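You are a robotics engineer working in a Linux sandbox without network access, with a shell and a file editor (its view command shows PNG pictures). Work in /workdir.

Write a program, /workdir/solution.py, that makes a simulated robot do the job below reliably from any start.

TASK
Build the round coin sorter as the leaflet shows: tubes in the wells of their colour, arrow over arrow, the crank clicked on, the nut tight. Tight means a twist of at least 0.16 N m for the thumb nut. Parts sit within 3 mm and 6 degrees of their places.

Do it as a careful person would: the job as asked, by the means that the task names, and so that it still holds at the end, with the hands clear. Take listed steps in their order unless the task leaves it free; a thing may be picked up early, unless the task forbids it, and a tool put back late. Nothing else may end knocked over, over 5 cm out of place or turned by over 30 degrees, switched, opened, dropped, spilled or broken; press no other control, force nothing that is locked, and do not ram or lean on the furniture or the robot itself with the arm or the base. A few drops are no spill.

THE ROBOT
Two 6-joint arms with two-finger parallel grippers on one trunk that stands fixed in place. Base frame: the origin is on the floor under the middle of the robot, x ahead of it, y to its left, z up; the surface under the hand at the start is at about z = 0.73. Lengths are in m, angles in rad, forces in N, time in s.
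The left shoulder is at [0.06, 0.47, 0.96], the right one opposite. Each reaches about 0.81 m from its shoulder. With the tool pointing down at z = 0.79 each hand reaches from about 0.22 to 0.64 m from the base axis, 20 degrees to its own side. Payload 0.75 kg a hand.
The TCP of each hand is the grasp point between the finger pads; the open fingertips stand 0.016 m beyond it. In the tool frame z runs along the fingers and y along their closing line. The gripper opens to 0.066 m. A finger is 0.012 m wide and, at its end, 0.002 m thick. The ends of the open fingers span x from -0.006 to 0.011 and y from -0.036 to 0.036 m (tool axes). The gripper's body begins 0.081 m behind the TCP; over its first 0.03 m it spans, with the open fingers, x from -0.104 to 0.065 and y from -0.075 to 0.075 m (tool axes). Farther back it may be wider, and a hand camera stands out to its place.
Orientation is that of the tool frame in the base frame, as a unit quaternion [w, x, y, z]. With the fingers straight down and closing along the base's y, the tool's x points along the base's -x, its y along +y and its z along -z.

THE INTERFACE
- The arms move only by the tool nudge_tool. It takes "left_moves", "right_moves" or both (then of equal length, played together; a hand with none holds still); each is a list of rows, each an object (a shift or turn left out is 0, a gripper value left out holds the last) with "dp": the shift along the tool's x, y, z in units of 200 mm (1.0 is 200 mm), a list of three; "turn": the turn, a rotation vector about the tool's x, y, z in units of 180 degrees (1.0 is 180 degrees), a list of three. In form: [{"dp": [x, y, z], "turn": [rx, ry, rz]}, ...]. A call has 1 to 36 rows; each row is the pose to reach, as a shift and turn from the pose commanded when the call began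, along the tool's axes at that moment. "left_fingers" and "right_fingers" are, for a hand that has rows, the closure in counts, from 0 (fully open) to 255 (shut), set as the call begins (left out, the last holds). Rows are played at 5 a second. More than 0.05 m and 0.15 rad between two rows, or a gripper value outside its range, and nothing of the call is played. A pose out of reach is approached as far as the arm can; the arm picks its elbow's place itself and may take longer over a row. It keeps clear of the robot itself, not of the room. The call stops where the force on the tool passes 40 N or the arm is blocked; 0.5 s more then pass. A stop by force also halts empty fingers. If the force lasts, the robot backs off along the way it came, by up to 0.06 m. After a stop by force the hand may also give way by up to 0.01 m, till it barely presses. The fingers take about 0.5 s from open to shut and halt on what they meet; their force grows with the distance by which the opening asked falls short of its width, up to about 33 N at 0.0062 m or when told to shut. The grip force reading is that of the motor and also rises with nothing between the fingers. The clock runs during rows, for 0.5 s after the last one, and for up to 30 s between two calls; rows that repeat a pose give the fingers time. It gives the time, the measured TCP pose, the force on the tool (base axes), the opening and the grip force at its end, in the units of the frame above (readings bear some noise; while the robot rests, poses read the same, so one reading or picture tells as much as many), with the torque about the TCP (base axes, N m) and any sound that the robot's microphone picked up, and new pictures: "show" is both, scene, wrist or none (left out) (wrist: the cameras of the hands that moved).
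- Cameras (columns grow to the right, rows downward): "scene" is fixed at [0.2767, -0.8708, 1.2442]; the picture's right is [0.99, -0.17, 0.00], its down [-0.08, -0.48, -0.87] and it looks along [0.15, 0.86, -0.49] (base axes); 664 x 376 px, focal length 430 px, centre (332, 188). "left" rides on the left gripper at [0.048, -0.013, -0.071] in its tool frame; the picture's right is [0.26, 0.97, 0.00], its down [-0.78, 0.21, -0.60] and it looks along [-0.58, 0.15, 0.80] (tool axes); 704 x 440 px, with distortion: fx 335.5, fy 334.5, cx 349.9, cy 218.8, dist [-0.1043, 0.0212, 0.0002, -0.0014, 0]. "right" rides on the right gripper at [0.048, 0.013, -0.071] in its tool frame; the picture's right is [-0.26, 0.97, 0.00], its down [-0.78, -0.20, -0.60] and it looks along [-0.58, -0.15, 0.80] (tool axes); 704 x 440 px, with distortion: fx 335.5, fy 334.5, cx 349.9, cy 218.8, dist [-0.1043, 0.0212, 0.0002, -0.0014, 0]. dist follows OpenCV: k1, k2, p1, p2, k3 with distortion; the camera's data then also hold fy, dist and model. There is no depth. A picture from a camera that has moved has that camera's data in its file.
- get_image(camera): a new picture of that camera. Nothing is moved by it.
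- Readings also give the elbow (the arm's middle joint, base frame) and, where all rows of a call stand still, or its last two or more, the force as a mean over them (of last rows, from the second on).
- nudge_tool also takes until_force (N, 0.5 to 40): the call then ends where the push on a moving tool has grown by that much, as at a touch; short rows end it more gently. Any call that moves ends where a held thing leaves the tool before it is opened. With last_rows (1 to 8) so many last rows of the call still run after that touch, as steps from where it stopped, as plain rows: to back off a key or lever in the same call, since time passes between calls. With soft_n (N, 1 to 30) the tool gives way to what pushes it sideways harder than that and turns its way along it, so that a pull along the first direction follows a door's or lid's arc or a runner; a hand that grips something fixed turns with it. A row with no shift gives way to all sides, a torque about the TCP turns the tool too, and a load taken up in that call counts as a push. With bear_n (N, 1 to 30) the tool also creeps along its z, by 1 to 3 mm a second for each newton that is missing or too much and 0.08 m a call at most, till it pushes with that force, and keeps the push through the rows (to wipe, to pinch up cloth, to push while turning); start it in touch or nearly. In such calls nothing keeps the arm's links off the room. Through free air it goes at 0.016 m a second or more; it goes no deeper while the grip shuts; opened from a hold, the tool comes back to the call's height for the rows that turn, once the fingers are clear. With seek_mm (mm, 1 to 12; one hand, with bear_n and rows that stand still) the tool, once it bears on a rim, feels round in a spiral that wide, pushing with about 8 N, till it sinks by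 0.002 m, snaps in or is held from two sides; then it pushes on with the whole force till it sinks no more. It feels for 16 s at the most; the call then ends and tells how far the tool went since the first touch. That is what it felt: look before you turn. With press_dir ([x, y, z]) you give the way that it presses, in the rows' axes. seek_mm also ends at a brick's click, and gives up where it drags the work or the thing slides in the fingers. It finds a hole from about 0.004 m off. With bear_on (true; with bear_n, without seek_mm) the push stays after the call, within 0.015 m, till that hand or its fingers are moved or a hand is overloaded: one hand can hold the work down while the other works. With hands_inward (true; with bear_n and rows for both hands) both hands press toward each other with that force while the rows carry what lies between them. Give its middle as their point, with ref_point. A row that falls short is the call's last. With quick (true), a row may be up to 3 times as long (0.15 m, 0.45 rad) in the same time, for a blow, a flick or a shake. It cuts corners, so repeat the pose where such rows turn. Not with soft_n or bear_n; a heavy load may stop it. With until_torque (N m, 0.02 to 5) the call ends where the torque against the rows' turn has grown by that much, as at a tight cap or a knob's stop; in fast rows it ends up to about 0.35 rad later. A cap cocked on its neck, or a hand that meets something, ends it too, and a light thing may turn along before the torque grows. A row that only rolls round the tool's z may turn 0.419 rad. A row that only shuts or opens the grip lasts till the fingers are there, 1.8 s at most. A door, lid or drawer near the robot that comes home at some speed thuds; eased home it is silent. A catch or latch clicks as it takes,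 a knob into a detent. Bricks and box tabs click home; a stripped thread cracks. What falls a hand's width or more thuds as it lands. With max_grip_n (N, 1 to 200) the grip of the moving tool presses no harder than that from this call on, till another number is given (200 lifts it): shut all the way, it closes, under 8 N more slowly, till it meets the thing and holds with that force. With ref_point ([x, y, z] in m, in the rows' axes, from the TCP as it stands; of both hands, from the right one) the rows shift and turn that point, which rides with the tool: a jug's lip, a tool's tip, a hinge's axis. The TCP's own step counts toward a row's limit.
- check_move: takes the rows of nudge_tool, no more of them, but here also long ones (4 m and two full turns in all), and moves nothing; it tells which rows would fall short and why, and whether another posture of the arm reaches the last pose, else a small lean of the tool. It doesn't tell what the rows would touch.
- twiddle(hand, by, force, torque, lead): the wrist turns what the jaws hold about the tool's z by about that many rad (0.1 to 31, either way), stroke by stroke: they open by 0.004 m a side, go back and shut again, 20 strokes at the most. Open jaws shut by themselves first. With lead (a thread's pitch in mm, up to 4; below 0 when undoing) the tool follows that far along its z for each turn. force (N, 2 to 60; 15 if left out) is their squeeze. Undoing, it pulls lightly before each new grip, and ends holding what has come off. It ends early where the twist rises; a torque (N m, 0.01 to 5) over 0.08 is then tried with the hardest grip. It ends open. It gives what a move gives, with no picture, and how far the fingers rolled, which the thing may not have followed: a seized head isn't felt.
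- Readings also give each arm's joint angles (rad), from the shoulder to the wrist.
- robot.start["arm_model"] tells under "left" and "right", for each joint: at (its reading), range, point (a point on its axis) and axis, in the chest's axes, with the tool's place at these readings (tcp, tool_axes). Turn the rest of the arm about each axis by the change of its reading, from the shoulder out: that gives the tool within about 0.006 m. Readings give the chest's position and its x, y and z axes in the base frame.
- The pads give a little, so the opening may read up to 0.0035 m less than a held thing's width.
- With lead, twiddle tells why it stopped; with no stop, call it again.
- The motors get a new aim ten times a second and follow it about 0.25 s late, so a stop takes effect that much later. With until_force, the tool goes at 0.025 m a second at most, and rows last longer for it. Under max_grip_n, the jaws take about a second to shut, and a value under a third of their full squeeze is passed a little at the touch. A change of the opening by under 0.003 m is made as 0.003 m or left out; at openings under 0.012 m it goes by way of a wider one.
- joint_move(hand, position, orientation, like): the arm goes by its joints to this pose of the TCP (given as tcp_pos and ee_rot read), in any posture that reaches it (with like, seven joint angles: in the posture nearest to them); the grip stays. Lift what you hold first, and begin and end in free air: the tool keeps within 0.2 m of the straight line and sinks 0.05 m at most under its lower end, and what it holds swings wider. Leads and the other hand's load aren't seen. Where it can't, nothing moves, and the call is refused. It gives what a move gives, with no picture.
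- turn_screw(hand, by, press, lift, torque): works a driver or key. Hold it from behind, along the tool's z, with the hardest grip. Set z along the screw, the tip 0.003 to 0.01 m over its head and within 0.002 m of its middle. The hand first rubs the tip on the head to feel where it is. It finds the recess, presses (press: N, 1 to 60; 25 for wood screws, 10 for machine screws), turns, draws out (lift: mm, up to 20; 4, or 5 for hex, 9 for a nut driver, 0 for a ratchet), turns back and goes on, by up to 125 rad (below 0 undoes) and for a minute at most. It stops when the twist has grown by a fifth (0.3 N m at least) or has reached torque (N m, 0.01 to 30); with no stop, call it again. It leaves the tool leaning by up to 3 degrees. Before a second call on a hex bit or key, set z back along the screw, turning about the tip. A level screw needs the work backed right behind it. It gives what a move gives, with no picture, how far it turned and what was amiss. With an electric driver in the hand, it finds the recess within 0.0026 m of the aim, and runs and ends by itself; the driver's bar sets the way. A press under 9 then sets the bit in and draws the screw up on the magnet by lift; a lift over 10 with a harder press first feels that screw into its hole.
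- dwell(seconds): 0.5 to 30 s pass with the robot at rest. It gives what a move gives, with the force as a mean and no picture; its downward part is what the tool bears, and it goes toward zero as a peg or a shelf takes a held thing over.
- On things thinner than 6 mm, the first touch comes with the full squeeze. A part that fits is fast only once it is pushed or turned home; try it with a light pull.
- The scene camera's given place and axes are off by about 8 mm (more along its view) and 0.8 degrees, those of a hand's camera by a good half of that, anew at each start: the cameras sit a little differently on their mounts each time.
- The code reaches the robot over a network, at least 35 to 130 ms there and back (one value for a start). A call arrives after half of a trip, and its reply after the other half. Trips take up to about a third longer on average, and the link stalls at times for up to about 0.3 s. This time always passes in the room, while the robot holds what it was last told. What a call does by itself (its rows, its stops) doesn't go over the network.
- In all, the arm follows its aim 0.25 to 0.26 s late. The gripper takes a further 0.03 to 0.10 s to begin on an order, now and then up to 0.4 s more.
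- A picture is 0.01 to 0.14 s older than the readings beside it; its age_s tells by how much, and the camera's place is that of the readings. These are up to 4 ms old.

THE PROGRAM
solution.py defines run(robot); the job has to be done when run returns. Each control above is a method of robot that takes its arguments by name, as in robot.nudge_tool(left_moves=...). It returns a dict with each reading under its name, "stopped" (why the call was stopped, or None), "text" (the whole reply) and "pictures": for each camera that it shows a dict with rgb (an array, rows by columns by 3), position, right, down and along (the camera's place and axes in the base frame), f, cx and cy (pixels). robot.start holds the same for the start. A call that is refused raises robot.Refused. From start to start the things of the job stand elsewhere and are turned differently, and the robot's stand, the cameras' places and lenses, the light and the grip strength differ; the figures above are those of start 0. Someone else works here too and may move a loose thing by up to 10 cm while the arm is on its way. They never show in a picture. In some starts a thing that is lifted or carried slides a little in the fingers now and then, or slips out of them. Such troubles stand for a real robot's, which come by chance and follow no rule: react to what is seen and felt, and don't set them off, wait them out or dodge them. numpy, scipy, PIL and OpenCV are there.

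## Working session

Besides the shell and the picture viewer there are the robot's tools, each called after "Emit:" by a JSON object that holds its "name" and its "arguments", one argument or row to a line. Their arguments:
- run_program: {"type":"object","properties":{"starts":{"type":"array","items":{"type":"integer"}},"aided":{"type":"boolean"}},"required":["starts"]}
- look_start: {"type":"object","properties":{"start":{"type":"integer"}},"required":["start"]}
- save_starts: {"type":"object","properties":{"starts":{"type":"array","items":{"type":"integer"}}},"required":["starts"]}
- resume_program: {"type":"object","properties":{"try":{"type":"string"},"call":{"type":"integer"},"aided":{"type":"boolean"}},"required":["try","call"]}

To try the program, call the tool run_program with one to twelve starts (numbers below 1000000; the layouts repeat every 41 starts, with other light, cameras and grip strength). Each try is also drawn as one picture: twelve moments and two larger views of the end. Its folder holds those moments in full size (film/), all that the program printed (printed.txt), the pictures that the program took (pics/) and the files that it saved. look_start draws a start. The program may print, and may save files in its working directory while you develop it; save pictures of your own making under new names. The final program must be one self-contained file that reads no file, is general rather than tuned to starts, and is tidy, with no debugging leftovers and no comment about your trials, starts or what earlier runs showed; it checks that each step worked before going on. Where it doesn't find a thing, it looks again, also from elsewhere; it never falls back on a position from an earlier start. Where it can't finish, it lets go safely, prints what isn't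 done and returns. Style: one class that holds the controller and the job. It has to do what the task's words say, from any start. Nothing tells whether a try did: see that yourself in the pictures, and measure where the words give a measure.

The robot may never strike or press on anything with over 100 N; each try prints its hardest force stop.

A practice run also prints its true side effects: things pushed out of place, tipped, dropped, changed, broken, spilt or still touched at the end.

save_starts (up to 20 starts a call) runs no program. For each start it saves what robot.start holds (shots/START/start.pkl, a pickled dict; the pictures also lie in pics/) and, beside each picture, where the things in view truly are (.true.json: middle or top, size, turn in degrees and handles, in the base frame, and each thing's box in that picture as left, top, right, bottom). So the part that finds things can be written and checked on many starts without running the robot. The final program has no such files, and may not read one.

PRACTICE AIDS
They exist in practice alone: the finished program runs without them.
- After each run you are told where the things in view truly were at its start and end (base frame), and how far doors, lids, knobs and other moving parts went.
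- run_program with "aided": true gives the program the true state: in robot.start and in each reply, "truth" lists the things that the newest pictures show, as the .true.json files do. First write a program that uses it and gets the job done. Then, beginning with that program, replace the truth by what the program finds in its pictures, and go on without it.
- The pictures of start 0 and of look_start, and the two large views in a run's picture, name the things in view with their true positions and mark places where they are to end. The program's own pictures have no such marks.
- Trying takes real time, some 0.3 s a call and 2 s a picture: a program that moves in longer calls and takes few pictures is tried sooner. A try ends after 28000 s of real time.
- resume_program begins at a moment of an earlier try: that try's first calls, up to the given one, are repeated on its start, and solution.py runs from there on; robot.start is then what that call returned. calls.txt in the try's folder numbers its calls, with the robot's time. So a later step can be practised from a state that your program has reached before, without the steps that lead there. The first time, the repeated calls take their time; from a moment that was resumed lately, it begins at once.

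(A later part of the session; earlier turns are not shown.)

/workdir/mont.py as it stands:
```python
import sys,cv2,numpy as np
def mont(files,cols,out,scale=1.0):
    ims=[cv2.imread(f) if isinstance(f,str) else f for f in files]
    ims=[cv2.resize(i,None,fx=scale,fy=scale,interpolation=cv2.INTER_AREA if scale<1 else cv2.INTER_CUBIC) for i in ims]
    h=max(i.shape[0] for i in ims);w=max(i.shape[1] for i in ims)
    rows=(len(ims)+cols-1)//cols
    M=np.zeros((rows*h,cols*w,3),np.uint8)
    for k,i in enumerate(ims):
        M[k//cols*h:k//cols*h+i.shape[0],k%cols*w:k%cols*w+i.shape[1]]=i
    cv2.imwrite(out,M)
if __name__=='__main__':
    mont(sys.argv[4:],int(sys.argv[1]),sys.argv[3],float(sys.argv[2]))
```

```bash
cd /workdir && cat src/a_geom.py src/c_arm.py
```

```text
"""Build the round coin sorter with two soft arms and their hand cameras.

Each arm first calibrates itself by looking at the sorter's base from several sides. The base is
pulled to where both arms reach it. Then every part is found by its outline and colour, picked up,
measured in the fingers, lowered into its place and inspected there.

Poses are 4 x 4 matrices, lengths are in m; only the drawings of the parts are in mm.
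"""
from types import SimpleNamespace as Record

import cv2
import numpy as np
from scipy.optimize import least_squares
from scipy.spatial.transform import Rotation

MM = 1e-3
DEG = np.pi / 180
UP = np.array([0.0, 0.0, 1.0])


# ---------------------------------------------------------------- poses

def turn(vector):
    return cv2.Rodrigues(np.asarray(vector, float))[0]


def frame(position=(0, 0, 0), rotation=np.eye(3)):
    pose = np.eye(4)
    pose[:3, :3], pose[:3, 3] = rotation, position
    return pose


def upright(position, yaw=0.0):
    return frame(position, turn(UP * yaw))


def inverse(pose):
    return frame(-pose[:3, :3].T @ pose[:3, 3], pose[:3, :3].T)


def carry(pose, points):
    return np.asarray(points) @ pose[:3, :3].T + pose[:3, 3]


def raised(pose, height):
    return frame(UP * height) @ pose


def moved(pose, step):
    """The pose shifted by step[:3] and turned about its own origin by step[3:], in outer axes."""
    return frame(pose[:3, 3] + step[:3], turn(step[3:]) @ pose[:3, :3])


def step_between(start, end):
    rotation = Rotation.from_matrix(end[:3, :3] @ start[:3, :3].T)
    return np.r_[end[:3, 3] - start[:3, 3], rotation.as_rotvec()]


def yaw_of(pose):
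    return np.arctan2(pose[1, 0], pose[0, 0])


def lean_of(pose):
    return np.arccos(np.clip(pose[2, 2], -1, 1))


def wrap(angle, period=2 * np.pi):
    return (angle + period / 2) % period - period / 2


def polar(radius, degrees):
    return radius * np.cos(degrees * DEG), radius * np.sin(degrees * DEG)


def pointing_down(yaw, tilt, lean=0.0):
    """Tool axes with the fingers tilted from straight down toward the heading `yaw`."""
    return turn(UP * yaw) @ turn([0, -tilt, 0]) @ turn([lean, 0, 0]) @ np.diag([-1.0, 1, -1])


# ---------------------------------------------------------------- drawings of the parts

def arc(x, y, z, radius, start=0, end=360):
    """Samples of an edge: each row holds a point and the edge's direction there."""
    count = int(np.clip(radius * 3, 12, 90) * (end - start) / 360) + 1
    c, s = polar(1, start + (np.arange(count) + 0.5) * (end - start) / count)
    return np.c_[x + radius * c, y + radius * s, np.full(count, z), -s, c, np.zeros(count)]


def line(start, end, spacing=3.0):
    span = np.subtract(end, start)
    length = np.linalg.norm(span)
    along = np.linspace(0.18, 0.82, max(3, int(0.64 * length / spacing)))
    return np.c_[start + along[:, None] * span, np.tile(span / length, (len(along), 1))]


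def outline(corners, z, spacing=3.0):
    points = [(x, y, z) for x, y in corners]
    return np.vstack([line(a, b, spacing) for a, b in zip(points, points[1:] + points[:1])])


def cylinder(x, y, radius, low, high, holes=(), outlined=False):
    """An upright solid with round holes; `outlined` if its two sides show as edges."""
    return Record(centre=np.array([x, y]) * MM, radius=radius * MM, low=low * MM, high=high * MM,
                  holes=np.reshape(holes, (-1, 3)) * MM, outlined=outlined)


def shape(edges, solids, colour, painted, period, slack=16 * MM, **handling):
    """A part: its edges, the upright cylinders it is made of, and points that show its colour.

    `period` is the turn after which it looks the same (0 for a round part).
    """
    edges = np.vstack(edges) * [MM, MM, MM, 1, 1, 1]
    return Record(edges=edges, solids=solids, colour=np.array(colour, float),
                  painted=np.vstack(painted)[:, :3] * MM, period=period * DEG,
                  height=max(s.high for s in solids), slack=slack, **handling)


def seat(x, y, z):
    return frame(np.array([x, y, z]) * MM)


def axial_grips(height, yaws=range(-180, 180, 10)):
    """Ways to take a round part: the point between the pads, and the hand's heading."""
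    return [(np.array([0, 0, height]) * MM, yaw * DEG) for yaw in yaws]


# name: direction of its well on the base, the coin's diameter, colour; in the leaflet's order
TUBES = {
    'purple tube': (-22.5, 23.43, (135, 70, 170)), 'green tube': (292.5, 21.4, (85, 155, 60)),
    'orange tube': (247.5, 20.3, (235, 125, 40)), 'blue tube': (202.5, 18.0, (55, 105, 190)),
    'yellow tube': (157.5, 28.4, (235, 195, 35)), 'teal tube': (112.5, 27.3, (50, 155, 145)),
    'red tube': (67.5, 25.9, (200, 55, 45)), 'white tube': (22.5, 24.5, (215, 210, 205))}
PILLARS = {'first pillar': -45, 'second pillar': 45, 'third pillar': 225, 'fourth pillar': 135}
WELLS = [(*polar(52, angle), coin / 2) for angle, coin, _ in TUBES.values()]
CORNERS = (45, 135, 225, 315)


def draw_base():
    edges = [arc(x, y, 0, coin + 3.65) for x, y, coin in WELLS]
    edges += [arc(*polar(88, a), 0, 4.3) for a in CORNERS]
    label = np.array([(4.55, 9.07), (-4.55, 9.07), (-4.55, -9.07), (4.55, -9.07)])
    edges += [outline(label + (1.5 * x, 1.5 * y), 0, 2.2) for x, y, _ in WELLS]
    edges += [outline([(-93.35, 0), (-79.9, -8.3), (-79.9, 8.3)], 0, 1.8),
              outline([(90, 90), (-95, 90), (-95, -90), (90, -90)], 0, 6)]
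    webs = [(np.array([*polar(48, a), -2]) * MM, (a + flip) * DEG)
            for a in (0, 225, 270, 315) for flip in (0, 180)]
    solids = [cylinder(0, 0, 82, -22, 0, [(x, y, coin + 3.65) for x, y, coin in WELLS])]
    solids += [cylinder(*polar(88, a), 28, -22, 0) for a in CORNERS]
    return shape(edges, solids, (72, 74, 78),
                 [arc(0, 0, 0, 20), [(*polar(73, a), 0, 0, 0, 0) for a in CORNERS]], 360,
                 grips=webs, width=14 * MM, slack=5 * MM, seat=seat(0, 0, 0))


def draw_tube(angle, coin, colour):
    inner, outer = coin / 2 + 0.1, coin / 2 + 3.1
    return shape([arc(0, 0, 75, inner), arc(0, 0, 75, outer), arc(0, 0, 3, outer)],
                 [cylinder(0, 0, outer, 3, 75, [(0, 0, inner)], True)], colour,
                 [arc(0, 0, 75, inner + 1.5)[::3]], 0, grips=axial_grips(66), width=2 * outer * MM,
                 slack=6 * MM, seat=seat(*polar(52, angle), -16.7), entry=12 * MM)


def draw_pillar(angle):
    return shape([arc(0, 0, 78, 7), arc(0, 0, 14, 7), arc(0, 0, 92, 2.5)],
                 [cylinder(0, 0, 4, 0, 14), cylinder(0, 0, 7, 14, 78, (), True),
                  cylinder(0, 0, 4, 78, 90, (), True)],
                 (190, 170, 160), [[(0, 0, z) for z in range(35, 90, 8)]], 0,
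                 grips=axial_grips(66), width=14 * MM, seat=seat(*polar(88, angle), -14),
                 slack=10 * MM, entry=14 * MM)


def draw_ears():
    edges = [arc(*polar(88, a), 4, 4.95) for a in CORNERS]
    edges += [arc(*polar(88, a), 4, 10.8, a - 90, a + 90) for a in CORNERS]
    solids = [cylinder(*polar(r, a), 10.8, 0, 4, [(*polar(88, a), 4.95)])
              for a in CORNERS for r in (80, 88)]
    return edges, solids


def draw_plate():
    edges, solids = draw_ears()
    edges += [arc(x, y, 4, coin + rim) for x, y, coin in WELLS for rim in (0, 3.5)]
    edges += [arc(0, 0, 4, 74, a + 14, a + 76) for a in (45, 225, 315)]
    edges += [outline([(-88, 0), (-74.5, -9), (-74.5, 9)], 4, 2),
              arc(0, 0, 4, 7), arc(0, 0, 49, 7), arc(0, 0, 64.5, 3)]
    solids += [cylinder(0, 0, 74, 0, 4, WELLS), cylinder(-78, 0, 9, 0, 4),
               cylinder(0, 0, 7, 4, 49, (), True), cylinder(0, 0, 3, 49, 64.5, (), True)]
    return shape(edges, solids, (215, 212, 205), [arc(0, 0, 4, 24)[::6]], 360,
                 grips=axial_grips(28), width=14 * MM, seat=seat(0, 0, 64), entry=14 * MM)


def draw_ring():
    edges, solids = draw_ears()
    edges += [arc(0, 0, 24, 72), arc(0, 0, 24, 68.9), arc(0, 0, 0, 68.9)]
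    solids += [cylinder(0, 0, 72, 0, 24, [(0, 0, 68.9)], True)]
    # The ring is taken by its wall just ahead of an ear, which the hand's camera then sees.
    wall = [(np.array([*polar(70.45, a + side * off), 13]) * MM, (a + side * (off + 90)) * DEG)
            for a in CORNERS for off in (16, 22) for side in (-1, 1)]
    return shape(edges, solids, (55, 56, 60), [arc(0, 0, 23, 70.45)[::6]], 90,
                 grips=wall, width=3 * MM, seat=seat(0, 0, 68), entry=10 * MM)


def draw_wheel():
    notches = range(30, 390, 60)
    edges = [arc(*polar(54.8, a), 3, 15.26, a + 63, a + 297) for a in notches]
    edges += [arc(0, 0, 3, 65.75, a + 15, a + 45) for a in notches]
    edges += [arc(0, 0, 26, 12.4), arc(0, 0, 26, 7.4)]
    solids = [cylinder(0, 0, 65.75, 0, 3, [(*polar(54.8, a), 15.26) for a in notches]),
              cylinder(0, 0, 13.9, 3, 25, [(0, 0, 7.4)], True)]
    return shape(edges, solids, (230, 115, 55), [arc(0, 0, 3, 30)[::6]], 60,
                 grips=axial_grips(14), width=27.8 * MM, seat=seat(0, 0, 68), entry=45 * MM)


def draw_crank():
    edges = [arc(0, 0, 16, 18), arc(0, 0, 16, 7.6), arc(0, 0, 0, 18, -60, 240),
             arc(0, -60, 35.7, 10), arc(0, -60, 18, 10), arc(0, -60, 40.8, 7)]
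    edges += [line((x, -14, 14.4), (x, -56, 14.4)) for x in (-7.7, 7.7)]
    solids = [cylinder(0, 0, 18, 0, 16, [(0, 0, 7.6)], True), cylinder(0, -60, 10, 18, 37, (), True)]
    arm = [cylinder(0, -y, 7.7, 8, 14.4) for y in range(22, 64, 8)]
    return shape(edges, solids + arm, (210, 55, 50), [arc(0, -60, 40, 4)[::2]], 360,
                 grips=axial_grips(9, range(50, 131, 10)) + axial_grips(9, range(-130, -49, 10)),
                 width=36 * MM, seat=seat(0, 0, 86), entry=27 * MM)


def draw_collar():
    return shape([arc(0, 0, 10, 12), arc(0, 0, 10, 7.5), arc(0, 0, 0, 12)],
                 [cylinder(0, 0, 12, 0, 10, [(0, 0, 7.5)], True)], (220, 218, 212),
                 [arc(0, 0, 10, 9.7)[::3]], 0, grips=axial_grips(9), width=24 * MM,
                 seat=seat(0, 0, 102.5), entry=10.5 * MM)


def draw_nut():
    corners = [polar(14.1, a) for a in range(0, 360, 30)]
    # The nut is taken by two flats, with its axis on that of the wrist.
    flats = [(np.array([*polar(-1.5, a), 9]) * MM, a * DEG) for a in range(-165, 180, 30)]
    return shape([outline(corners, 14.5, 1), arc(0, 0, 14.5, 3.25), outline(corners, 3.5, 1)],
                 [cylinder(0, 0, 13.75, 3.5, 14.5, [(0, 0, 3.25)])], (205, 165, 60),
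                 [arc(0, 0, 14.5, 8.5)[::3]], 30, grips=flats,
                 width=27.4 * MM, seat=seat(0, 0, 118.7), entry=9.8 * MM)


SHAPES = {'base': draw_base(),
          **{name: draw_tube(*data) for name, data in TUBES.items()},
          **{name: draw_pillar(angle) for name, angle in PILLARS.items()},
          'gauge plate': draw_plate(), 'hopper ring': draw_ring(), 'coin wheel': draw_wheel(),
          'crank': draw_crank(), 'collar': draw_collar(), 'thumb nut': draw_nut()}
PARTS = list(SHAPES)[1:]
THREAD = 6 * MM               # how far the nut runs down from its seat on the thread's start


# ---------------------------------------------------------------- arms

JOINTS = [0, 1, 3, 4, 5, 6]   # the readings that belong to real joints
HAND_LENGTH = 0.2             # from the wrist's centre to the TCP
ROLL_LIMIT = 2.8              # of the wrist's last joint, either way
REACH = 0.586                 # from the shoulder to the wrist's centre, the elbow still bent

STIFFNESS = np.array([75, 300, 200, 40, 40, 20])   # of the joints, in N m per rad
SINKING = np.array([0, 1, 0, 0, 0, 0])              # the joints' directions as the hand goes down

# An arm's calibration: joint offsets, the camera's shift and turn on its mount, the sag of four
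# joints per metre of lever, and the shift of the whole arm. These are their plausible sizes.
CALIBRATION_SPREAD = np.r_[0.02, 0.02, 0.02, [0.06] * 3, [0.004] * 3, [0.006] * 3, [0.015] * 4,
                           0.004, 0.004, 0.006]


def make_arm(side, start):
    model, chest = start['arm_model'][side], np.array(start['chest position'])
    axes = np.array(model['axis'])[JOINTS]
    tool = frame(chest + model['tcp'],
                 Rotation.from_matrix(np.transpose(model['tool_axes'])).as_matrix())
    points = chest + np.array(model['point'])[JOINTS]
    # The last joint is counted about the tool's z, the way a screw goes in, on either arm.
    sense = np.r_[np.ones(5), np.sign(axes[5] @ tool[:3, 2])]
    zero = np.array(model['at'])[JOINTS] * sense
    return Record(side=side, axes=axes * (sense / np.linalg.norm(axes, axis=1))[:, None],
                  points=points, sense=sense, zero=zero, tool=tool, shoulder=points[1],
                  mount=inverse(tool) @ camera_pose(start['pictures'][side]),
                  joints=zero, command=None, direction=np.zeros(6), friction=np.zeros((2, 6)),
                  calibration=np.zeros(19), calibrated=False, gains=np.ones(3), held=None, grip=None)


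def forward(arm, joints):
    """The tool's pose as the robot reckons it, and its Jacobian."""
    pose, axes, points = np.eye(4), [], []
    for axis, point, angle in zip(arm.axes, arm.points, joints - arm.zero):
        axes.append(pose[:3, :3] @ axis)
        points.append(carry(pose, point))
        rotation = turn(axis * angle)
        pose = pose @ frame(point - rotation @ point, rotation)
    pose = pose @ arm.tool
    return pose, np.vstack([np.cross(axes, pose[:3, 3] - points).T, np.transpose(axes)])


def true_forward(arm, joints, calibration=None):
    """Where the tool really is at these joint readings, and its Jacobian."""
    c = arm.calibration if calibration is None else calibration
    sag = forward(arm, joints)[1][2] * np.r_[0, c[12:16], 0]
    pose, jacobian = forward(arm, joints + c[:6] + sag)
    return frame(c[16:]) @ pose, jacobian


def true_mount(arm, calibration=None):
    return moved(arm.mount, (arm.calibration if calibration is None else calibration)[6:12])


def solve_joints(arm, model, pose, joints):
    """Joint angles near the given ones at which `model` puts the tool at the pose."""
    for _ in range(25):
        now, jacobian = model(arm, joints)
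        step = np.linalg.solve(jacobian.T @ jacobian + 1e-7 * np.eye(6),
                               jacobian.T @ step_between(now, pose))
        joints = joints + step / max(1, np.abs(step).max() / 0.4)
        if np.abs(step).max() < 1e-5:
            break
    return joints


def stretch(arm, pose):
    return np.linalg.norm(carry(pose, [0, 0, -HAND_LENGTH]) - arm.shoulder)


def within_reach(arm, pose, pivot=None, limit=REACH):
    """The pose, tilted about the pivot (else the TCP) as far as it takes for the arm to reach it."""
    pivot = pose[:3, 3] if pivot is None else pivot
    axis = np.cross(pivot - arm.shoulder, UP)
    axis /= np.linalg.norm(axis)
    for _ in range(40):
        excess = stretch(arm, pose) - limit
        if excess < 1e-4:
            break
        pose = frame(pivot, turn(axis * min(excess / 0.3, 0.05))) @ frame(-pivot) @ pose
    return pose


def heading(arm, point):
    return np.arctan2(point[1] - arm.shoulder[1], point[0] - arm.shoulder[0])


def lead(arm, joints, direction):
    """By how much each joint's command must lead it to overcome weight and friction."""
    weight = forward(arm, joints)[1][2] * [0, 0.048, 0.02, 0, 0.01, 0]
    friction = np.array([2.7, 7, 2.5, 1.5, 2.5, 2.5]) * 1e-3 + np.abs(weight) * [0, 0.55, 0.2, 0, 0, 0]
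    return weight + direction * friction + np.where(direction > 0, *arm.friction)


def point_jacobian(arm, point):
    """How each joint shifts the tool's `point` and turns the tool."""
    tool, jacobian = true_forward(arm, arm.joints)
    jacobian[:3] += np.cross(jacobian[3:].T, tool[:3, :3] @ point).T
    return jacobian


def wrist_step(arm, point, wanted):
    """The step of the wrist's joints that shifts the tool's `point` by x, y and turns it by a yaw.

    They have far less play than the others, and the slight tilt that comes with it does no harm.
    """
    return np.r_[np.zeros(3), np.linalg.solve(point_jacobian(arm, point)[[0, 1, 5], 3:], wanted)]


def hand_points(opening):
    """Points on the surface of the fingers, the gripper's body and the camera, in tool axes."""
    points = []
    for depth in (0, 4, 8, 12, 16, 22, 28, 36):
        far, near, thick = -1.5 - 0.36 * depth, 8.4 + 0.2 * depth, 2.5 + 0.44 * depth
        points += [(x, side * (opening / MM / 2 + y), 16 - depth) for side in (-1, 1)
                   for x, y in ((far, 0), (near, 0), (near, thick), (3, thick), (far, 2.5))]
    points += [(x, y, -81) for x in range(-104, 66, 24) for y in range(-75, 76, 25)]
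    points += [(x, y, z) for x, z in ((66, -57), (48, -70)) for y in range(-36, 37, 8)]
    return np.array(points) * MM


def clearance(points, things):
    """The least distance of each set of points from things given as (shape, pose)."""
    least = np.full(points.shape[:-2], 0.1)
    for form, pose in things:
        local = carry(inverse(pose), points)
        for solid in form.solids:
            radial = np.linalg.norm(local[..., :2] - solid.centre, axis=-1) - solid.radius
            for *centre, radius in solid.holes:
                radial = np.maximum(radial, radius - np.linalg.norm(local[..., :2] - centre, axis=-1))
            least = np.minimum(least, np.maximum(radial, local[..., 2] - solid.high).min(-1))
    return least
```

```bash
cd /workdir && cat src/b_vision.py; cat src/dev.py; cat mk.py st.py; ls runs | tail -12
```

```text
# ---------------------------------------------------------------- vision

# Convex pieces that cover a finger, in tool axes and mm; y counts outward from its pad.
FINGER_HULLS = (
    [(8, 0, 16), (8, 2, 16), (-2, 0, 16), (-2, 2, 16), (15, 18, -20), (-10, 18, -20),
     (20, 4, -65), (-17, 4, -65), (20, 30, -50), (-17, 30, -65)],
    [(x, y, z) for y in (5, 27)
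     for x, z in ((15, -25), (24, -39), (28.5, -48), (29, -54), (25, -68), (-10, -68))])


def camera_pose(picture):
    axes = np.array([picture['right'], picture['down'], picture['along']]).T
    return frame(picture['position'], Rotation.from_matrix(axes).as_matrix())


def pixels(view, points):
    """Where points given in the camera's axes show in the picture."""
    depth = np.maximum(points[..., 2], 1e-3)
    x, y = points[..., 0] / depth, points[..., 1] / depth
    r2 = np.minimum(x * x + y * y, 4)
    fx, fy, cx, cy, k1, k2, p1, p2, k3 = view.lens
    gain = 1 + r2 * (k1 + r2 * (k2 + r2 * k3))
    return np.stack([(x * gain + 2 * p1 * x * y + p2 * (r2 + 2 * x * x)) * fx + cx,
                     (y * gain + p1 * (r2 + 2 * y * y) + 2 * p2 * x * y) * fy + cy], -1)


def sample(image, uv, mode=cv2.INTER_LINEAR):
    rows = np.ascontiguousarray(uv, np.float32).reshape(len(uv), -1, 2)
    values = [cv2.remap(image, rows[i:i + 30000], None, mode) for i in range(0, len(rows), 30000)]
    return np.concatenate(values).reshape(uv.shape[:-1] + image.shape[2:])


def make_view(picture, tool, mount, opening, gains, margin):
    """A picture with its camera's pose, and the part of it that the fingers leave free."""
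    image = cv2.GaussianBlur(picture['rgb'].astype(np.float32), (0, 0), 0.7) * np.float32(gains)
    lens = [picture['f'], picture['fy'], picture['cx'] - 0.5, picture['cy'] - 0.5, *picture['dist']]
    view = Record(image=image, white=255 * gains, lens=[float(v) for v in lens], tool=tool,
                  camera=tool @ mount, fields={})
    free = np.zeros(image.shape[:2], np.uint8)
    free[2:-2, 2:-2] = 1
    for side in (-1, 1):
        for hull in FINGER_HULLS:
            corners = (np.array(hull) * MM + [0, opening / 2, 0]) * [1, side, 1]
            points = np.linspace(corners[:, None], corners[None], 5).reshape(-1, 3)
            points = carry(inverse(mount), points)
            points = points[points[:, 2] > 0.3 * np.hypot(points[:, 0], points[:, 1])]
            hull = cv2.convexHull(pixels(view, points).astype(np.int32))
            cv2.fillConvexPoly(free, hull, 0)
            cv2.polylines(free, [hull], True, 0, 2 * margin)
    view.free = free
    return view


def edge_field(view, blur):
    """The directions of the picture's edges (as doubled angles), spread over `blur` pixels."""
    if blur not in view.fields:
        root = 16 * np.sqrt(view.image + 8)
        gx, gy = cv2.Sobel(root, -1, 1, 0) / 8, cv2.Sobel(root, -1, 0, 1) / 8
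        field = np.dstack([(gx * gx - gy * gy).sum(2), 2 * (gx * gy).sum(2)])
        field *= (view.free / (np.linalg.norm(field, axis=2) + 40))[..., None]
        view.fields[blur] = cv2.GaussianBlur(field, (0, 0), blur)
    return view.fields[blur]


def hidden_by(solid, points, eye, margin):
    """Which points the cylinder, grown by `margin`, hides from the eye (all in its own axes)."""
    ray, start = eye - points, points[:, :2] - solid.centre
    a = (ray[:, :2] ** 2).sum(1) + 1e-12
    b = (start * ray[:, :2]).sum(1)
    chord = np.sqrt(np.maximum(b * b - a * ((start ** 2).sum(1) - (solid.radius + margin) ** 2), 0))
    levels = np.sort((np.array([[solid.low + 0.2 * MM], [solid.high - 0.2 * MM]]) - points[:, 2])
                     / (ray[:, 2] + 1e-12), axis=0)
    enter = np.maximum(np.maximum((-b - chord) / a, levels[0]), 0)
    leave = np.minimum(np.minimum((-b + chord) / a, levels[1]), 1)
    hidden = leave > enter
    for *centre, radius in solid.holes:
        ends = points[:, :2] + np.stack([enter, leave])[..., None] * ray[:, :2]
        hidden &= np.linalg.norm(ends - centre, axis=2).max(0) > radius - margin
    return hidden


def contour(view, things, others=()):
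    """The edges of things, given as (shape, pose), that neither they nor the others hide."""
    eye, samples, owners = view.camera[:3, 3], [], []
    for index, (form, pose) in enumerate(things):
        edges = [form.edges]
        for solid in form.solids:
            if solid.outlined:
                x, y = carry(inverse(pose), eye)[:2] - solid.centre
                spread = np.arccos(min(solid.radius / (np.hypot(x, y) + 1e-9), 1))
                for angle in np.arctan2(y, x) + np.array([-spread, spread]):
                    foot = solid.centre + polar(solid.radius, angle / DEG)
                    if spread > 0.1:
                        edges.append(line((*foot, solid.low), (*foot, solid.high), 2.5 * MM))
        edges = np.vstack(edges)
        samples.append(np.c_[carry(pose, edges[:, :3]), edges[:, 3:] @ pose[:3, :3].T])
        owners.append(np.full(len(edges), index))
    samples, owners = np.vstack(samples), np.concatenate(owners)
    keep = np.ones(len(samples), bool)
    for index, (form, pose) in enumerate([*things, *others]):
        points, local_eye = carry(inverse(pose), samples[:, :3]), carry(inverse(pose), eye)
        margin = np.where(owners == index, -0.3 * MM, 0.8 * MM)
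        for solid in form.solids:
            keep[keep] = ~hidden_by(solid, points[keep], local_eye, margin[keep])
    return samples[keep]


def trace(view, samples, placings):
    """Pixels and unit normals of edge samples under each of a stack of placings."""
    to_camera = (inverse(view.camera) @ placings).astype(samples.dtype)
    axes = to_camera[:, :3, :3].transpose(0, 2, 1)
    points = samples[:, :3] @ axes + to_camera[:, None, :3, 3]
    uv = pixels(view, points)
    along = pixels(view, points + 0.3 * MM * (samples[:, 3:] @ axes)) - uv
    along /= np.hypot(along[..., :1], along[..., 1:]) + 1e-9
    return uv, np.stack([along[..., 1], -along[..., 0]], -1)


def colour_match(view, form, poses):
    """How well, from 0 to 1, the picture has the part's colour where each pose would put it."""
    to_camera = inverse(view.camera) @ poses
    uv = pixels(view, form.painted @ to_camera[:, :3, :3].transpose(0, 2, 1)
                + to_camera[:, None, :3, 3])
    free = sample(view.free, uv, cv2.INTER_NEAREST)
    seen, likeness = sample(view.image, uv) + 6, 0
    for exposure in (1, 1.6):
        wanted = np.minimum(exposure * form.colour, view.white) + 6
        hue = np.linalg.norm(seen / seen.sum(-1, keepdims=True) - wanted / wanted.sum(), axis=-1)
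        light = np.log(seen.sum(-1) / wanted.sum())
        likeness = np.maximum(likeness, np.exp(-0.5 * (hue / 0.1) ** 2 - 0.5 * (light / 0.8) ** 2))
    return (likeness * free).sum(1) / np.maximum(free.sum(1), 0.25 * free.shape[1])


def placed(things, pose):
    return [(form, pose @ at) for form, at in things]


def best_poses(view, things, poses, spacing, count, others=()):
    """The few well separated poses of a stack that best fit the things' edges to the picture."""
    middle = poses[len(poses) // 2]
    samples = contour(view, placed(things, middle), others)
    if len(samples) < 8:
        return []
    samples = samples[np.linspace(0, len(samples) - 1, min(len(samples), 120)).astype(int)]
    distance = np.linalg.norm(samples[:, :3] - view.camera[:3, 3], axis=1).mean()
    field = edge_field(view, round(float(np.clip(0.5 * spacing * view.lens[0] / distance, 1, 5))))
    scores = []
    for chunk in np.array_split(poses, len(poses) // 4000 + 1):
        uv, normal = trace(view, samples.astype(np.float32), chunk @ inverse(middle))
        nx, ny, edge = normal[..., 0], normal[..., 1], sample(field, uv)
        seen = sample(view.free, uv, cv2.INTER_NEAREST).sum(1)
        agreement = edge[..., 0] * (nx * nx - ny * ny) + edge[..., 1] * 2 * nx * ny
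        scores.append(agreement.sum(1) / np.sqrt(np.maximum(seen, 10)))
    scores, best = np.concatenate(scores), []
    while len(best) < count and scores.max() > 0:
        best.append(poses[scores.argmax()])
        scores[np.linalg.norm(poses[:, :3, 3] - best[-1][:3, 3], axis=1) < 2.5 * spacing] = 0
    return best


def nearest_edges(view, uv, normal, reach):
    """How far along each normal the picture has an edge, and whether it has one at all."""
    steps = np.arange(-reach - 1, reach + 1.01, 0.5)
    path = uv[:, None] + steps[:, None] * normal[:, None]
    sideways = normal[:, None, ::-1] * [1, -1]
    left, mid, right = (sample(view.image, path + k * sideways) for k in (-1, 0, 1))
    profile = (left + mid + right) / 3
    slope = np.linalg.norm(profile[:, 2:] - profile[:, :-2], axis=2)
    before, here, after = slope[:, :-2], slope[:, 1:-1], slope[:, 2:]
    across = np.linalg.norm(right - left, axis=2)[:, 2:-2] / 2
    peak = (here >= before) & (here > after) & (here > 1.7 * across) & (here > 2.5)
    peak &= sample(view.free, path[:, 2:-2], cv2.INTER_NEAREST) > 0
    merit = peak * np.sqrt(here) * np.exp(-0.5 * (steps[2:-2] / reach) ** 2)
    pick = (np.arange(len(uv)), merit.argmax(1))
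    a, b, c = before[pick], here[pick], after[pick]
    return steps[2:-2][pick[1]] + 0.25 * (a - c) / np.minimum(a - 2 * b + c, -1e-6), peak[pick]


def fit(view, things, spread, others=(), reaches=(6, 4, 3, 2, 2), pivot=None):
    """Move things as one body until their edges lie on the picture's.

    `spread` tells how far they may plausibly shift, and turn about the pivot (six values). The
    result holds that step, the first thing's pose, the number of edge samples in view, and the
    share of them that the picture confirms.
    """
    first = things[0][1]
    origin = frame(first[:3, 3] if pivot is None else pivot)
    total, prior = np.zeros(6), np.diag(1 / np.square(spread))
    result = Record(step=total, pose=first, seen=0, share=0.0, whole=0.0)
    for reach in reaches:
        pose = moved(origin, total)
        samples = contour(view, placed(things, pose @ inverse(origin)), others)
        if len(samples) < 8:
            break
        probes = [moved(origin, total + 1e-5 * e) @ inverse(pose) for e in np.eye(7, 6, -1)]
        uv, normal = trace(view, samples, np.array(probes))
        seen = sample(view.free, uv[0], cv2.INTER_NEAREST) > 0
        if seen.sum() < 8:
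            break
        uv, normal = uv[:, seen], normal[0, seen]
        offset, found = nearest_edges(view, uv[0], normal, reach)
        jacobian = ((uv[1:] - uv[0]) * normal).sum(2).T / 1e-5
        step = np.zeros(6)
        for _ in range(6):
            miss = (offset - jacobian @ step) / max(0.5, reach / 3)
            weighted = jacobian.T * found / (1 + miss ** 2) ** 2 / 0.5 ** 2
            step = np.linalg.solve(weighted @ jacobian + prior, weighted @ offset - prior @ total)
        total = total + step
        confirmed = found & (np.abs(offset - jacobian @ step) < 0.9)
        result = Record(step=total, pose=moved(origin, total) @ inverse(origin) @ first,
                        seen=int(seen.sum()), share=confirmed.mean(), whole=seen.mean())
    return result


def sightings(view, form, centre, radius, yaws, spread, riders=(), count=3):
    """Fits of a part that stands upright near `centre`, the most convincing first.

    `riders` are the things that it carries, in its own axes; the last of them gives the colour.
    """
    things = [(form, np.eye(4)), *riders]
    top, on_top = things[-1]
    spacing = 3 * MM if radius > 30 * MM else 1.5 * MM
    x, y = np.mgrid[-radius:radius + 1e-6:spacing, -radius:radius + 1e-6:spacing].reshape(2, -1)
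    spots = centre + np.c_[x, y, 0 * x]
    if form.period:
        spots, yaws = np.tile(spots, (len(yaws), 1)), np.repeat(yaws, len(spots))
    else:
        toward = view.camera[:3, 3] - spots
        yaws = np.arctan2(toward[:, 1], toward[:, 0])
    poses = np.tile(np.eye(4), (len(spots), 1, 1))
    poses[:, :3, 3] = spots
    poses[:, 0, 0] = poses[:, 1, 1] = np.cos(yaws)
    poses[:, 1, 0], poses[:, 0, 1] = np.sin(yaws), -np.sin(yaws)
    poses = poses[colour_match(view, top, poses @ on_top) > 0.3]
    fits = []
    for pose in best_poses(view, things, poses, spacing, count) if len(poses) else ():
        found = fit(view, placed(things, pose), spread, reaches=(8, 6, 4, 3, 2, 2))
        found.colour = colour_match(view, top, found.pose[None] @ on_top)[0]
        fits.append(found)
    return sorted(fits, key=lambda f: -f.share * np.sqrt(f.seen * f.colour))


# ================= dev harness =================
import pickle, time, traceback, functools
np.set_printoptions(suppress=True, linewidth=220, precision=1)
LOG = []; LENIENT = False
import builtins
_out = open('log.txt', 'w')
def print(*a, **k): builtins.print(*a, file=_out, flush=True)
T0 = time.time()
class Tap:
    def __init__(s, r): s.r = r; s.n = 0; s.start = r.start; s.Refused = r.Refused; s.t = r.start['t']
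    def __getattr__(s, k):
        f = getattr(s.r, k)
        def g(**kw):
            o = f(**kw); s.n += 1; s.t = o.get('t', s.t)
            if o.get('stopped'): print('   !! stopped', s.n, o['stopped'])
            for l in o['text'].split('\n'):
                if l.startswith('heard') or 'short' in l or 'reach' in l or 'clear' in l: print('   ~~', s.n, l)
            return o
        return g
def mm(v): return np.round(np.asarray(v) * 1000, 1)
def ps(T): return 'None' if T is None else '%s y%.1f l%.1f' % (mm(T[:3, 3]), yaw_of(T) / DEG, lean_of(T) / DEG)
def fs(f): return 'n%d s%.2f d%s r%s' % (f.seen, f.share, mm(f.step[:3]), f.step[3:] / DEG)
LASTFIT = [None]; _fit = fit
def fit(*a, **k): LASTFIT[0] = _fit(*a, **k); return LASTFIT[0]
class Dev(CoinSorterBuilder):
    def say(s, *a): print('[%d %.0f]' % (s.robot.n, s.robot.t), *a)
    def state(s): return {k: v for k, v in vars(s).items() if k != 'robot'}
    def check(s, tag):
        pickle.dump(s.state(), open('ck_%s.pkl' % tag.replace(' ', '_'), 'wb')); s.say('== checkpoint', tag)
    def look(s, arm):
        v = super().look(arm); import sys
        LOG.append(dict(n=s.robot.n, by=sys._getframe(1).f_code.co_name + '/' + sys._getframe(2).f_code.co_name, side=arm.side, joints=v.joints, cal=arm.calibration.copy(), opening=arm.opening, gains=arm.gains.copy(),
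                        poses=dict(s.poses), built=list(s.built), held=arm.held, grip=arm.grip, tool=v.tool, camera=v.camera))
        return v
    def follow(s, arm, path, free=True, opening=None):
        q0 = arm.joints; r = super().follow(arm, path, free, opening)
        if VERBOSE > 1:
            e = step_between(true_forward(arm, np.array(path[-1]))[0], s.tool(arm))
            s.say('      mv', arm.side[0], len(path), 'dq', np.round((path[-1] - q0) * 1000).astype(int), 'miss', mm(arm.joints - path[-1]), 'xyz', mm(e[:3]), 'F', s.reading[arm.side + '_contact_force'])
        return r
    def play(s, arm, commands, opening=None):
        r = super().play(arm, commands, opening); import sys
        f = sys._getframe(1); by = f.f_code.co_name
        if VERBOSE > 1 and by in ('settle', 'lower', 'feel_about'):
            g, p = f.f_locals.get('goal', np.eye(4)), f.f_locals.get('point', np.zeros(3))
            s.say('      mv', by, len(commands), mm(carry(s.tool(arm), p) - carry(g, p)), step_between(g, s.tool(arm))[3:] / DEG, 'off', mm(arm.command - arm.joints), s.reading[arm.side + '_contact_force'])
        return r
    def settle(s, arm, goal, point, tol):
        n = s.robot.n; super().settle(arm, goal, point, tol)
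        if VERBOSE: s.say('   settle', s.robot.n - n, mm(carry(s.tool(arm), point) - carry(goal, point)), step_between(goal, s.tool(arm))[3:] / DEG)
    def lower(s, arm, goal, point, *a, **k):
        r = super().lower(arm, goal, point, *a, **k)
        if VERBOSE: s.say('   lower', a, mm(carry(s.tool(arm), point) - carry(goal, point)), step_between(goal, s.tool(arm))[3:] / DEG, 'off', mm(arm.command - arm.joints), s.reading[arm.side + '_contact_force'], s.reading[arm.side + '_opening'])
        return r
    def spot(s, view, name, centre, radius, **k):
        old = s.poses.get(name); r = super().spot(view, name, centre, radius, **k)
        if r is not None or radius < .1: s.say('  spot', name, ps(r), '' if old is None or r is None else mm(r[:3, 3] - old[:3, 3]))
        return r
    def sight_base(s, view, *a):
        r = super().sight_base(view, *a)
        if VERBOSE or r is None: s.say('  base', view.arm.side, ps(r))
        return r
    def calibrate(s, arm, views):
        super().calibrate(arm, views); c = arm.calibration
        s.say('cal', arm.side, 'misfit %.1f' % s.solve_calibration(), c[:6] / DEG, mm(c[6:9]), c[9:12] / DEG, mm(c[12:16]), mm(c[16:]), 'gains', np.round(arm.gains * 100), ps(s.poses['base']))
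    def working_spot(s):
        r = super().working_spot(); s.say('spot for base', ps(r)); return r
    def plan_grip(s, arm, name, goal):
        g = super().plan_grip(arm, name, goal)
        if VERBOSE: s.say('  plan', name, arm.side, 'yaw %.0f tilt %.0f' % (np.arctan2(-g[0, 1], g[1, 1]) / DEG, 180 - lean_of(g) / DEG), 'stretch %.3f %.3f' % (stretch(arm, s.poses[name] @ g), stretch(arm, goal @ g)))
        return g
    def grasp(s, arm, name, tool):
        r = super().grasp(arm, name, tool); s.say('  grasp', name, r, mm(arm.opening), mm(SHAPES[name].width)); return r
    def check_sorter(s, *a, **k):
        r = super().check_sorter(*a, **k); s.say('  sorter', fs(LASTFIT[0]), '' if r else 'NOT THERE'); return r
    def find_sorter(s, *a):
        r = super().find_sorter(*a); s.say('  FIND sorter', mm(r), ps(s.poses['base']), fs(LASTFIT[0])); return r
    def check_grip(s, view):
        f = super().check_grip(view); s.say('  grip', fs(f)); return f
    def inspect(s, arm, name, *a):
        r = super().inspect(arm, name, *a); e = step_between(s.seat_of(name), s.poses[name]) if name in s.poses else np.zeros(6)
        s.say('INSPECT', name, r, mm(e[:3]), e[3:] / DEG, 'real %.0f' % (time.time() - T0)); return r or LENIENT
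    def roll(s, arm, angle, pace, **k):
        r = super().roll(arm, angle, pace, **k)
        s.say('   roll %.2f q6 %.3f' % (angle, arm.joints[5]), r, mm(s.tool(arm)[:3, 3] - s.seat_of('thumb nut')[:3, 3]), 'T', s.reading[arm.side + '_wrist_torque'][2], s.reading[arm.side + '_contact_force'], mm(arm.opening)); return r
    def click_on(s, arm):
        n = s.robot.n; r = super().click_on(arm); s.say('  CLICK', r, s.robot.n - n); return r
    def grip_nut(s, arm):
        r = super().grip_nut(arm); s.say('   grip_nut', arm.side, r, mm(arm.opening)); return r
    def screw_on(s):
        s.check('screw'); r = super().screw_on(); s.say('  SCREW', r); return r
    def build(s):
        try: super().build()
        except Exception as e: traceback.print_exc(file=_out); builtins.print('FAILED', repr(e)[:200]); raise
    def mount(s, name):
        s.check(name); super().mount(name)
def run(robot):
    t0 = time.time()
    if STATES:
        def conv(st):
            for a in st['arms']:
                if not hasattr(a, 'sense'):
                    a.sense = np.r_[np.ones(5), np.sign(a.axes[5] @ a.tool[:3, 2])]; a.axes = a.axes * a.sense[:, None]
                    for k in 'zero', 'joints', 'command', 'direction': setattr(a, k, getattr(a, k) * a.sense)
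                    a.calibration = a.calibration * np.r_[a.sense, np.ones(13)]
                    if a.sense[5] < 0: a.friction = a.friction.copy(); a.friction[:, 5] = -a.friction[::-1, 5]
                    for v in st['base_views']:
                        if v.arm is a: v.joints = v.joints * a.sense
            return st
        st, n0, tag = min(((conv(pickle.loads(p)), n, g) for p, n, g in STATES), key=lambda e: sum(np.abs(a.joints - np.array(robot.start[a.side + '_joint angles'])[JOINTS] * a.sense).sum() for a in e[0]['arms']))
        b = Dev.__new__(Dev); vars(b).update(st); b.tag = tag; b.robot = Tap(robot); b.robot.n = n0; b.sounds = []; b.note(robot.start); print('resumed', tag)
    else:
        pickle.dump(robot.start, open('start.pkl', 'wb')); b = Dev(Tap(robot))
    try: script(b)
    except Exception as e: traceback.print_exc(file=_out); builtins.print('FAILED', repr(e)[:200])
    pickle.dump(LOG, open('log.pkl', 'wb')); b.check('end'); builtins.print('real %.0f s' % (time.time() - t0), 'built', len(b.built))
"""mk.py 'script body' [verbose] [checkpoint file, call]...  -> solution.py (dev build)"""
import sys,textwrap
src=''.join(open('/workdir/src/%s.py'%f).read() for f in('a_geom','b_vision','c_arm','d_job','dev'))
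st=[(open(f,'rb').read(),int(n),f) for f,n in zip(sys.argv[3::2],sys.argv[4::2])]
src+='VERBOSE=%s\nSTATES=%r\ndef script(b):\n%s\n'%(sys.argv[2] if len(sys.argv)>2 else 0,st,textwrap.indent(sys.argv[1],'    '))
compile(src,'s','exec');open('/workdir/solution.py','w').write(src)
import re,glob,collections,sys
D=collections.defaultdict(list);F=sorted(sum((glob.glob('runs/%s*/log.txt'%a) for a in sys.argv[1:]),[]))
print(' '*14,' '.join('%-9s'%f.split('start')[1][:-8] for f in F))
for f in F:
    cur=None;R=collections.defaultdict(list)
    for l in open(f):
        m=re.search('== checkpoint (.*)',l)
        if m: cur=m.group(1)
        m=re.search(r'lower \(0.005,\) \[(.*?)\]',l)
        if m: R[cur].append('%.0f'%abs(float(m.group(1).split()[2])))
    for k,v in R.items(): D[k].append('>'.join(v))
for k,v in D.items(): print('%-14s'%k,' '.join('%-9s'%a for a in v))
for f in F:
    print(f); ev=[l.strip()[:140] for l in open(f) if re.search('NOT THERE|FIND|None|False|Error|Not done|built|slip|!!|heard|SCREW',l) and 'torque grew' not in l and 'roll' not in l and 'snap' not in l]
    print(*ev[:14],sep='\n')
    print('   T',[l.split("T ")[1].split()[0] for l in open(f) if ' roll ' in l][-5:])
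025_start15
025_start17
025_start18
026_start12
026_start15
026_start17
026_start19
027_start14
027_start17
027_start18
027_start19
028_start17
```

```bash
cd /workdir && head -40 runs/027_start17/log.txt | cut -c1-220; ls runs/027_start17; sed -n 55,75p runs/027_start17/calls.txt | cut -c1-260; cat lib.py | head -60
```

```text
[5 8]   base right [422.8 -66.1 750.9] y2.1 l4.2
[7 14]   base right [397.1 -62.3 753. ] y1.2 l0.5
[9 18]   base right [395.6 -67.4 750.9] y0.4 l0.2
[11 22]   base right [398.3 -62.7 752. ] y0.9 l0.8
[13 27]   base right [395.  -63.3 752. ] y1.1 l0.2
[13 27] cal right misfit 6.9 [ 0.   0.4 -0.7  3.1  3.   0.5] [ 0.4  1.1 -5. ] [-0.5 -0.4 -0. ] [  7.7   2.  -20.2  29.8] [-0. -0. -3.] gains [ 91. 100. 110.] [395.7 -63.2 752. ] y1.2 l0.0
[16 36]   base left [404.1 -67.4 750.6] y3.6 l1.7
[18 43]   base left [417.7 -70.1 752.8] y3.4 l0.1
[20 48]   base left [416.6 -68.4 751.6] y3.3 l1.0
[22 53]   base left [414.2 -69.  751.8] y1.1 l0.2
[24 58]   base left [416.3 -70.4 752.1] y1.2 l0.0
[24 58] cal left misfit 6.9 [ 0.   0.3 -0.2 -1.4 -1.4  2.3] [ 0.3  5.5 -0.1] [ 0.1  0.4 -0. ] [ -2.6   0.8  -1.3 -11.6] [ 0.  -0.   0.9] gains [ 92. 100. 109.] [418.5 -69.3 752. ] y1.3 l0.0
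[26 64]   spot purple tube [278.  212.5 735.2] y0.0 l0.0 
[26 64]   spot green tube [359.2 146.  733.8] y0.0 l0.0 
[26 64]   spot blue tube [358.2 279.7 733.8] y0.0 l0.0 
[26 64]   spot yellow tube [358.3 213.1 735.2] y0.0 l0.0 
[26 64]   spot teal tube [279.  145.9 735. ] y0.0 l0.0 
[26 64]   spot white tube [356.7 346.1 735.5] y0.0 l0.0 
[26 64]   spot first pillar [464.4 202.3 734.7] y0.0 l0.0 
[26 64]   spot second pillar [465.8 141.1 733.7] y0.0 l0.0 
[26 64]   spot third pillar [531.3 142.  734.3] y0.0 l0.0 
[26 64]   spot coin wheel [495.9 310.1 737.6] y0.6 l0.0 
[28 69]   spot fourth pillar [528.5 202.8 734.4] y0.0 l0.0 
[34 78]   spot orange tube [277.8 345.2 734.7] y0.0 l0.0 
[34 78]   spot red tube [278.1 278.8 735.5] y0.0 l0.0 
[37 82]   spot gauge plate [ 472.5 -284.6  736.2] y1.0 l0.0 
[37 82]   spot hopper ring [ 292.4 -389.8  735.1] y1.0 l0.0 
[37 82]   spot crank [ 334.7 -226.8  735. ] y1.1 l0.0 
[37 82]   spot thumb nut [ 474.  -425.2  734.8] y-28.2 l0.0 
[39 90]   spot collar [ 494.6 -329.8  734.3] y0.0 l0.0 
[39 90] spot for base [313.3  -0.8 752. ] y0.0 l0.0
[41 92]   sorter n585 s0.07 d[-0.4  1.7 -0.2] r[ 0.  -0.   1.3] NOT THERE
[43 94]   FIND sorter 24.2 [395.2 -62.8 752.3] y1.2 l0.0 n582 s0.21 d[1.7 0.2 0.6] r[0.2 0.  0.7]
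[45 100]   sorter n583 s0.98 d[ 0.5 -0.6 -0.3] r[-0.  -0.1 -0. ] 
[45 100]   plan base right yaw 45 tilt 0 stretch 0.481 0.489
[48 104]    settle 1 [-0.7 -1.1 -3.8] [-0.3  0.2 -0. ]
[49 105]    lower (0.015,) [ 0.3  0.3 -1.4] [0.2 0.1 0.4] off [-2.  -5.5 -0.2 -2.3 -3.3  3.3] [0.6, 1.4, 4.7] 0.026
[49 105]    settle 0 [ 0.3  0.3 -1.4] [0.2 0.1 0.4]
[50 106]   grasp base True 15.8 14.0
[60 123]   FIND sorter 16.0 [315.1  -2.9 751.1] y-3.2 l0.0 n618 s0.20 d[-0.7 -1.3  3.3] r[0.1 0.  0.1]
calls.txt
ck_end.pkl
film
film.png
log.pkl
log.txt
pics
printed.txt
solution.py
start.pkl
55 117.1 s nudge_tool
56 117.9 s joint_move
57 119.1 s nudge_tool
58 120.8 s nudge_tool
59 123.4 s nudge_tool
60 123.5 s get_image
61 127.5 s nudge_tool
62 127.5 s get_image
63 135.1 s nudge_tool
64 135.2 s get_image
65 142.6 s nudge_tool
66 142.6 s get_image
67 150.9 s nudge_tool
68 151.8 s joint_move
69 153.8 s nudge_tool
70 154.7 s joint_move
71 159.1 s nudge_tool
import pickle,sys,time
from mont import mont
for f in 'a_geom','b_vision','c_arm': exec(compile(open('/workdir/src/%s.py'%f).read(),f,'exec'))
np.set_printoptions(suppress=True,linewidth=200,precision=2)
def overlay(view,things,others=(),S=2,crop=None,im=None,col=(0,255,0)):
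    if im is None:
        im=np.clip(view.image[:,:,::-1],0,255).astype(np.uint8); im[cv2.dilate(view.free,None)>view.free]=(255,0,255)
        im=cv2.resize(im,None,fx=S,fy=S,interpolation=cv2.INTER_CUBIC)
    M=contour(view,things,others); uv,n=trace(view,M,np.eye(4)[None]);uv=uv[0]
    for p in uv:
        if np.abs(p).max()<3000: cv2.circle(im,tuple(int(a) for a in np.round(((p+.5)*S-.5)*16)),12,col,-1,cv2.LINE_AA,4)
    if crop:
        c=np.clip(((uv.max(0)+uv.min(0))/2*S).astype(int),crop,np.array(im.shape[1::-1])-crop); im=im[c[1]-crop:c[1]+crop,c[0]-crop:c[0]+crop]
    return im
import glob,json,os
def load(run):
    d=sorted(glob.glob('/workdir/runs/%s*'%run),key=len)[0]; L=pickle.load(open(d+'/log.pkl','rb'))
    F=sorted(glob.glob(d+'/pics/*.json'),key=lambda f:int(os.path.basename(f).split('_')[0])); F=[(f,json.load(open(f))) for f in F if 'true' not in f]
    k=len(F)-1
    for e in L[::-1]:
        while not F[k][0].endswith(e['side']+'.json'): k-=1
        e['file'],e['json']=F[k][0][:-5]+'.png',F[k][1]; k-=1
    return {e['n']:e for e in L}
def getview(e):
    j=dict(e['json']); j['rgb']=cv2.imread(e['file'])[:,:,::-1]
    return make_view(j,e['tool'],inverse(e['tool'])@e['camera'],e['opening'],e['gains'],4)
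def th(e,names): return [(SHAPES[n],e['poses'][n]) for n in names]
def mm(v): return np.round(np.asarray(v)*1000,1)
def fs(f): return 'n%d s%.2f d%s r%s' % (f.seen, f.share, mm(f.step[:3]), f.step[3:] / DEG)
```

```bash
cd /workdir && sed -n 40,80p runs/027_start17/log.txt | cut -c1-220; grep -h "^.*cal " runs/02[4-7]*/log.txt | cut -c1-150 | awk '{print $4,$6}' | tr '\n' ';'; echo; grep "cal " runs/02[56]_start17/log.txt | cut -c1-200
```

```text
[60 123]   FIND sorter 16.0 [315.1  -2.9 751.1] y-3.2 l0.0 n618 s0.20 d[-0.7 -1.3  3.3] r[0.1 0.  0.1]
[62 128]   base right [315.   -2.4 751.3] y-3.2 l0.2
[64 135]   base right [317.8  -3.6 750.7] y-3.0 l0.3
[66 143]   base right [315.7  -3.6 750.8] y-3.1 l0.6
Traceback (most recent call last):
  File "solution.py", line 1461, in build
    try: super().build()
         ~~~~~~~~~~~~~^^
  File "solution.py", line 1333, in build
    self.prepare()
    ~~~~~~~~~~~~^^
  File "solution.py", line 1330, in prepare
    self.calibrate(arm, CLOSE_VIEWS)
    ~~~~~~~~~~~~~~^^^^^^^^^^^^^^^^^^
  File "solution.py", line 1432, in calibrate
    super().calibrate(arm, views); c = arm.calibration
    ~~~~~~~~~~~~~~~~~^^^^^^^^^^^^
  File "solution.py", line 989, in calibrate
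    view = self.look_at(arm, base[:3, 3], distance, swing, tilt, lean)
  File "solution.py", line 875, in look_at
    self.travel(arm, within_reach(arm, pose, np.asarray(target)), WIDE_OPEN)
    ~~~~~~~~~~~^^^^^^^^^^^^^^^^^^^^^^^^^^^^^^^^^^^^^^^^^^^^^^^^^^^^^^^^^^^^^
  File "solution.py", line 791, in travel
    self.fly(arm, goal, opening)
    ~~~~~~~~^^^^^^^^^^^^^^^^^^^^
  File "solution.py", line 780, in fly
    raise RuntimeError(f'the {arm.side} arm was stopped on its way')
RuntimeError: the right arm was stopped on its way
Not done: the right arm was stopped on its way. Parts not in place: purple tube, green tube, orange tube, blue tube, yellow tube, teal tube, red tube, white tube, first pillar, second pillar, third pillar, fourth pillar,
[71 159] == checkpoint end
right 3.6;left 3.7;right 4.5;left 5.1;right 1.4;left 1.4;right 2.7;left 2.8;right 2.1;left 2.2;right 2.3;left 3.6;right 7.0;left 7.0;right 8.9;left 8.9;right 3.3;left 3.4;right 4.7;left 5.2;right 1.9;left 2.5;right 2.6;left 3.4;right 6.8;left 6.8;right 8.1;left 8.1;right 0.7;left 1.5;right 1.5;left 3.1;right 3.4;left 3.4;right 5.0;left 5.5;right 2.0;left 2.6;right 2.8;left 3.4;right 6.3;left 6.3;right 8.1;left 8.1;right 1.6;left 1.6;right 2.3;left 2.7;right 1.7;left 1.7;right 3.2;left 3.1;right 6.9;left 6.9;right 0.6;left 1.5;right 1.5;left 3.0;right 1.3;left 1.3;right 1.9;left 2.8;
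runs/025_start17/log.txt:[13 27] cal right misfit 6.8 [ 0.   0.6 -0.6  3.1  2.9  0.7] [ 0.5  1.4 -4.8] [-0.5 -0.5 -0. ] [ 11.2   0.3 -17.5  32.8] [ 0.   0.  -1.9] gains [ 91. 100. 109.] [395.5 -63.3 7
runs/025_start17/log.txt:[24 59] cal left misfit 6.8 [ 0.   0.6 -0.4 -1.4 -1.3  2.3] [ 0.2  5.5 -0.7] [ 0.1  0.4 -0. ] [ 0.6  2.9 -0.5 -9. ] [ 0.  -0.   1.1] gains [ 92. 100. 108.] [418.7 -69.8 752. ]
runs/025_start17/log.txt:[77 176] cal right misfit 8.1 [ 0.  -0.3 -0.1  3.3  2.7  0.4] [ 0.6  1.4 -1.9] [-0.4 -0.5 -0. ] [  4.3 -20.1  -2.6  33.1] [-0.   0.  -0.1] gains [ 91. 100. 110.] [303.4   1.1 
runs/025_start17/log.txt:[90 239] cal left misfit 8.1 [-0.   0.1 -0.5 -1.5 -1.1  2.2] [0.1 6.4 3. ] [ 0.1  0.4 -0. ] [-1.4 -6.4 -4.6 -5.5] [ 0.  -0.   1.6] gains [ 91. 100. 109.] [329.9  -1.7 752. ] y
runs/026_start17/log.txt:[13 28] cal right misfit 6.3 [ 0.   0.7 -1.   3.1  2.9  0.7] [ 0.3  1.7 -6.5] [-0.5 -0.5 -0. ] [  6.   -1.9 -15.1  33.3] [-0.  0. -3.] gains [ 91. 100. 109.] [395.9 -62.1 752.
runs/026_start17/log.txt:[24 60] cal left misfit 6.3 [ 0.  -0.2 -0.4 -1.5 -1.1  2.3] [ 0.   5.7 -0.3] [ 0.1  0.4 -0. ] [-12.6  -4.8  -0.9 -15.4] [-0.   0.  -1.6] gains [ 92.  99. 109.] [418.6 -69.1 75
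runs/026_start17/log.txt:[75 192] cal right misfit 8.1 [ 0.  -0.4 -0.2  3.3  2.6  0.3] [ 0.4  1.2 -2.2] [-0.4 -0.4 -0. ] [  0.4 -22.3   5.8  27.3] [ 0.  -0.  -0.3] gains [ 91. 100. 109.] [304.    1.2 
runs/026_start17/log.txt:[88 255] cal left misfit 8.1 [ 0.  -0.3 -0.3 -1.5 -1.   2.1] [0.1 6.8 3.2] [ 0.1  0.4 -0. ] [-8.2 -3.9 -7.2 -7.2] [-0.   0.   0.6] gains [ 91. 100. 109.] [330.3  -1.4 752. ] y
```

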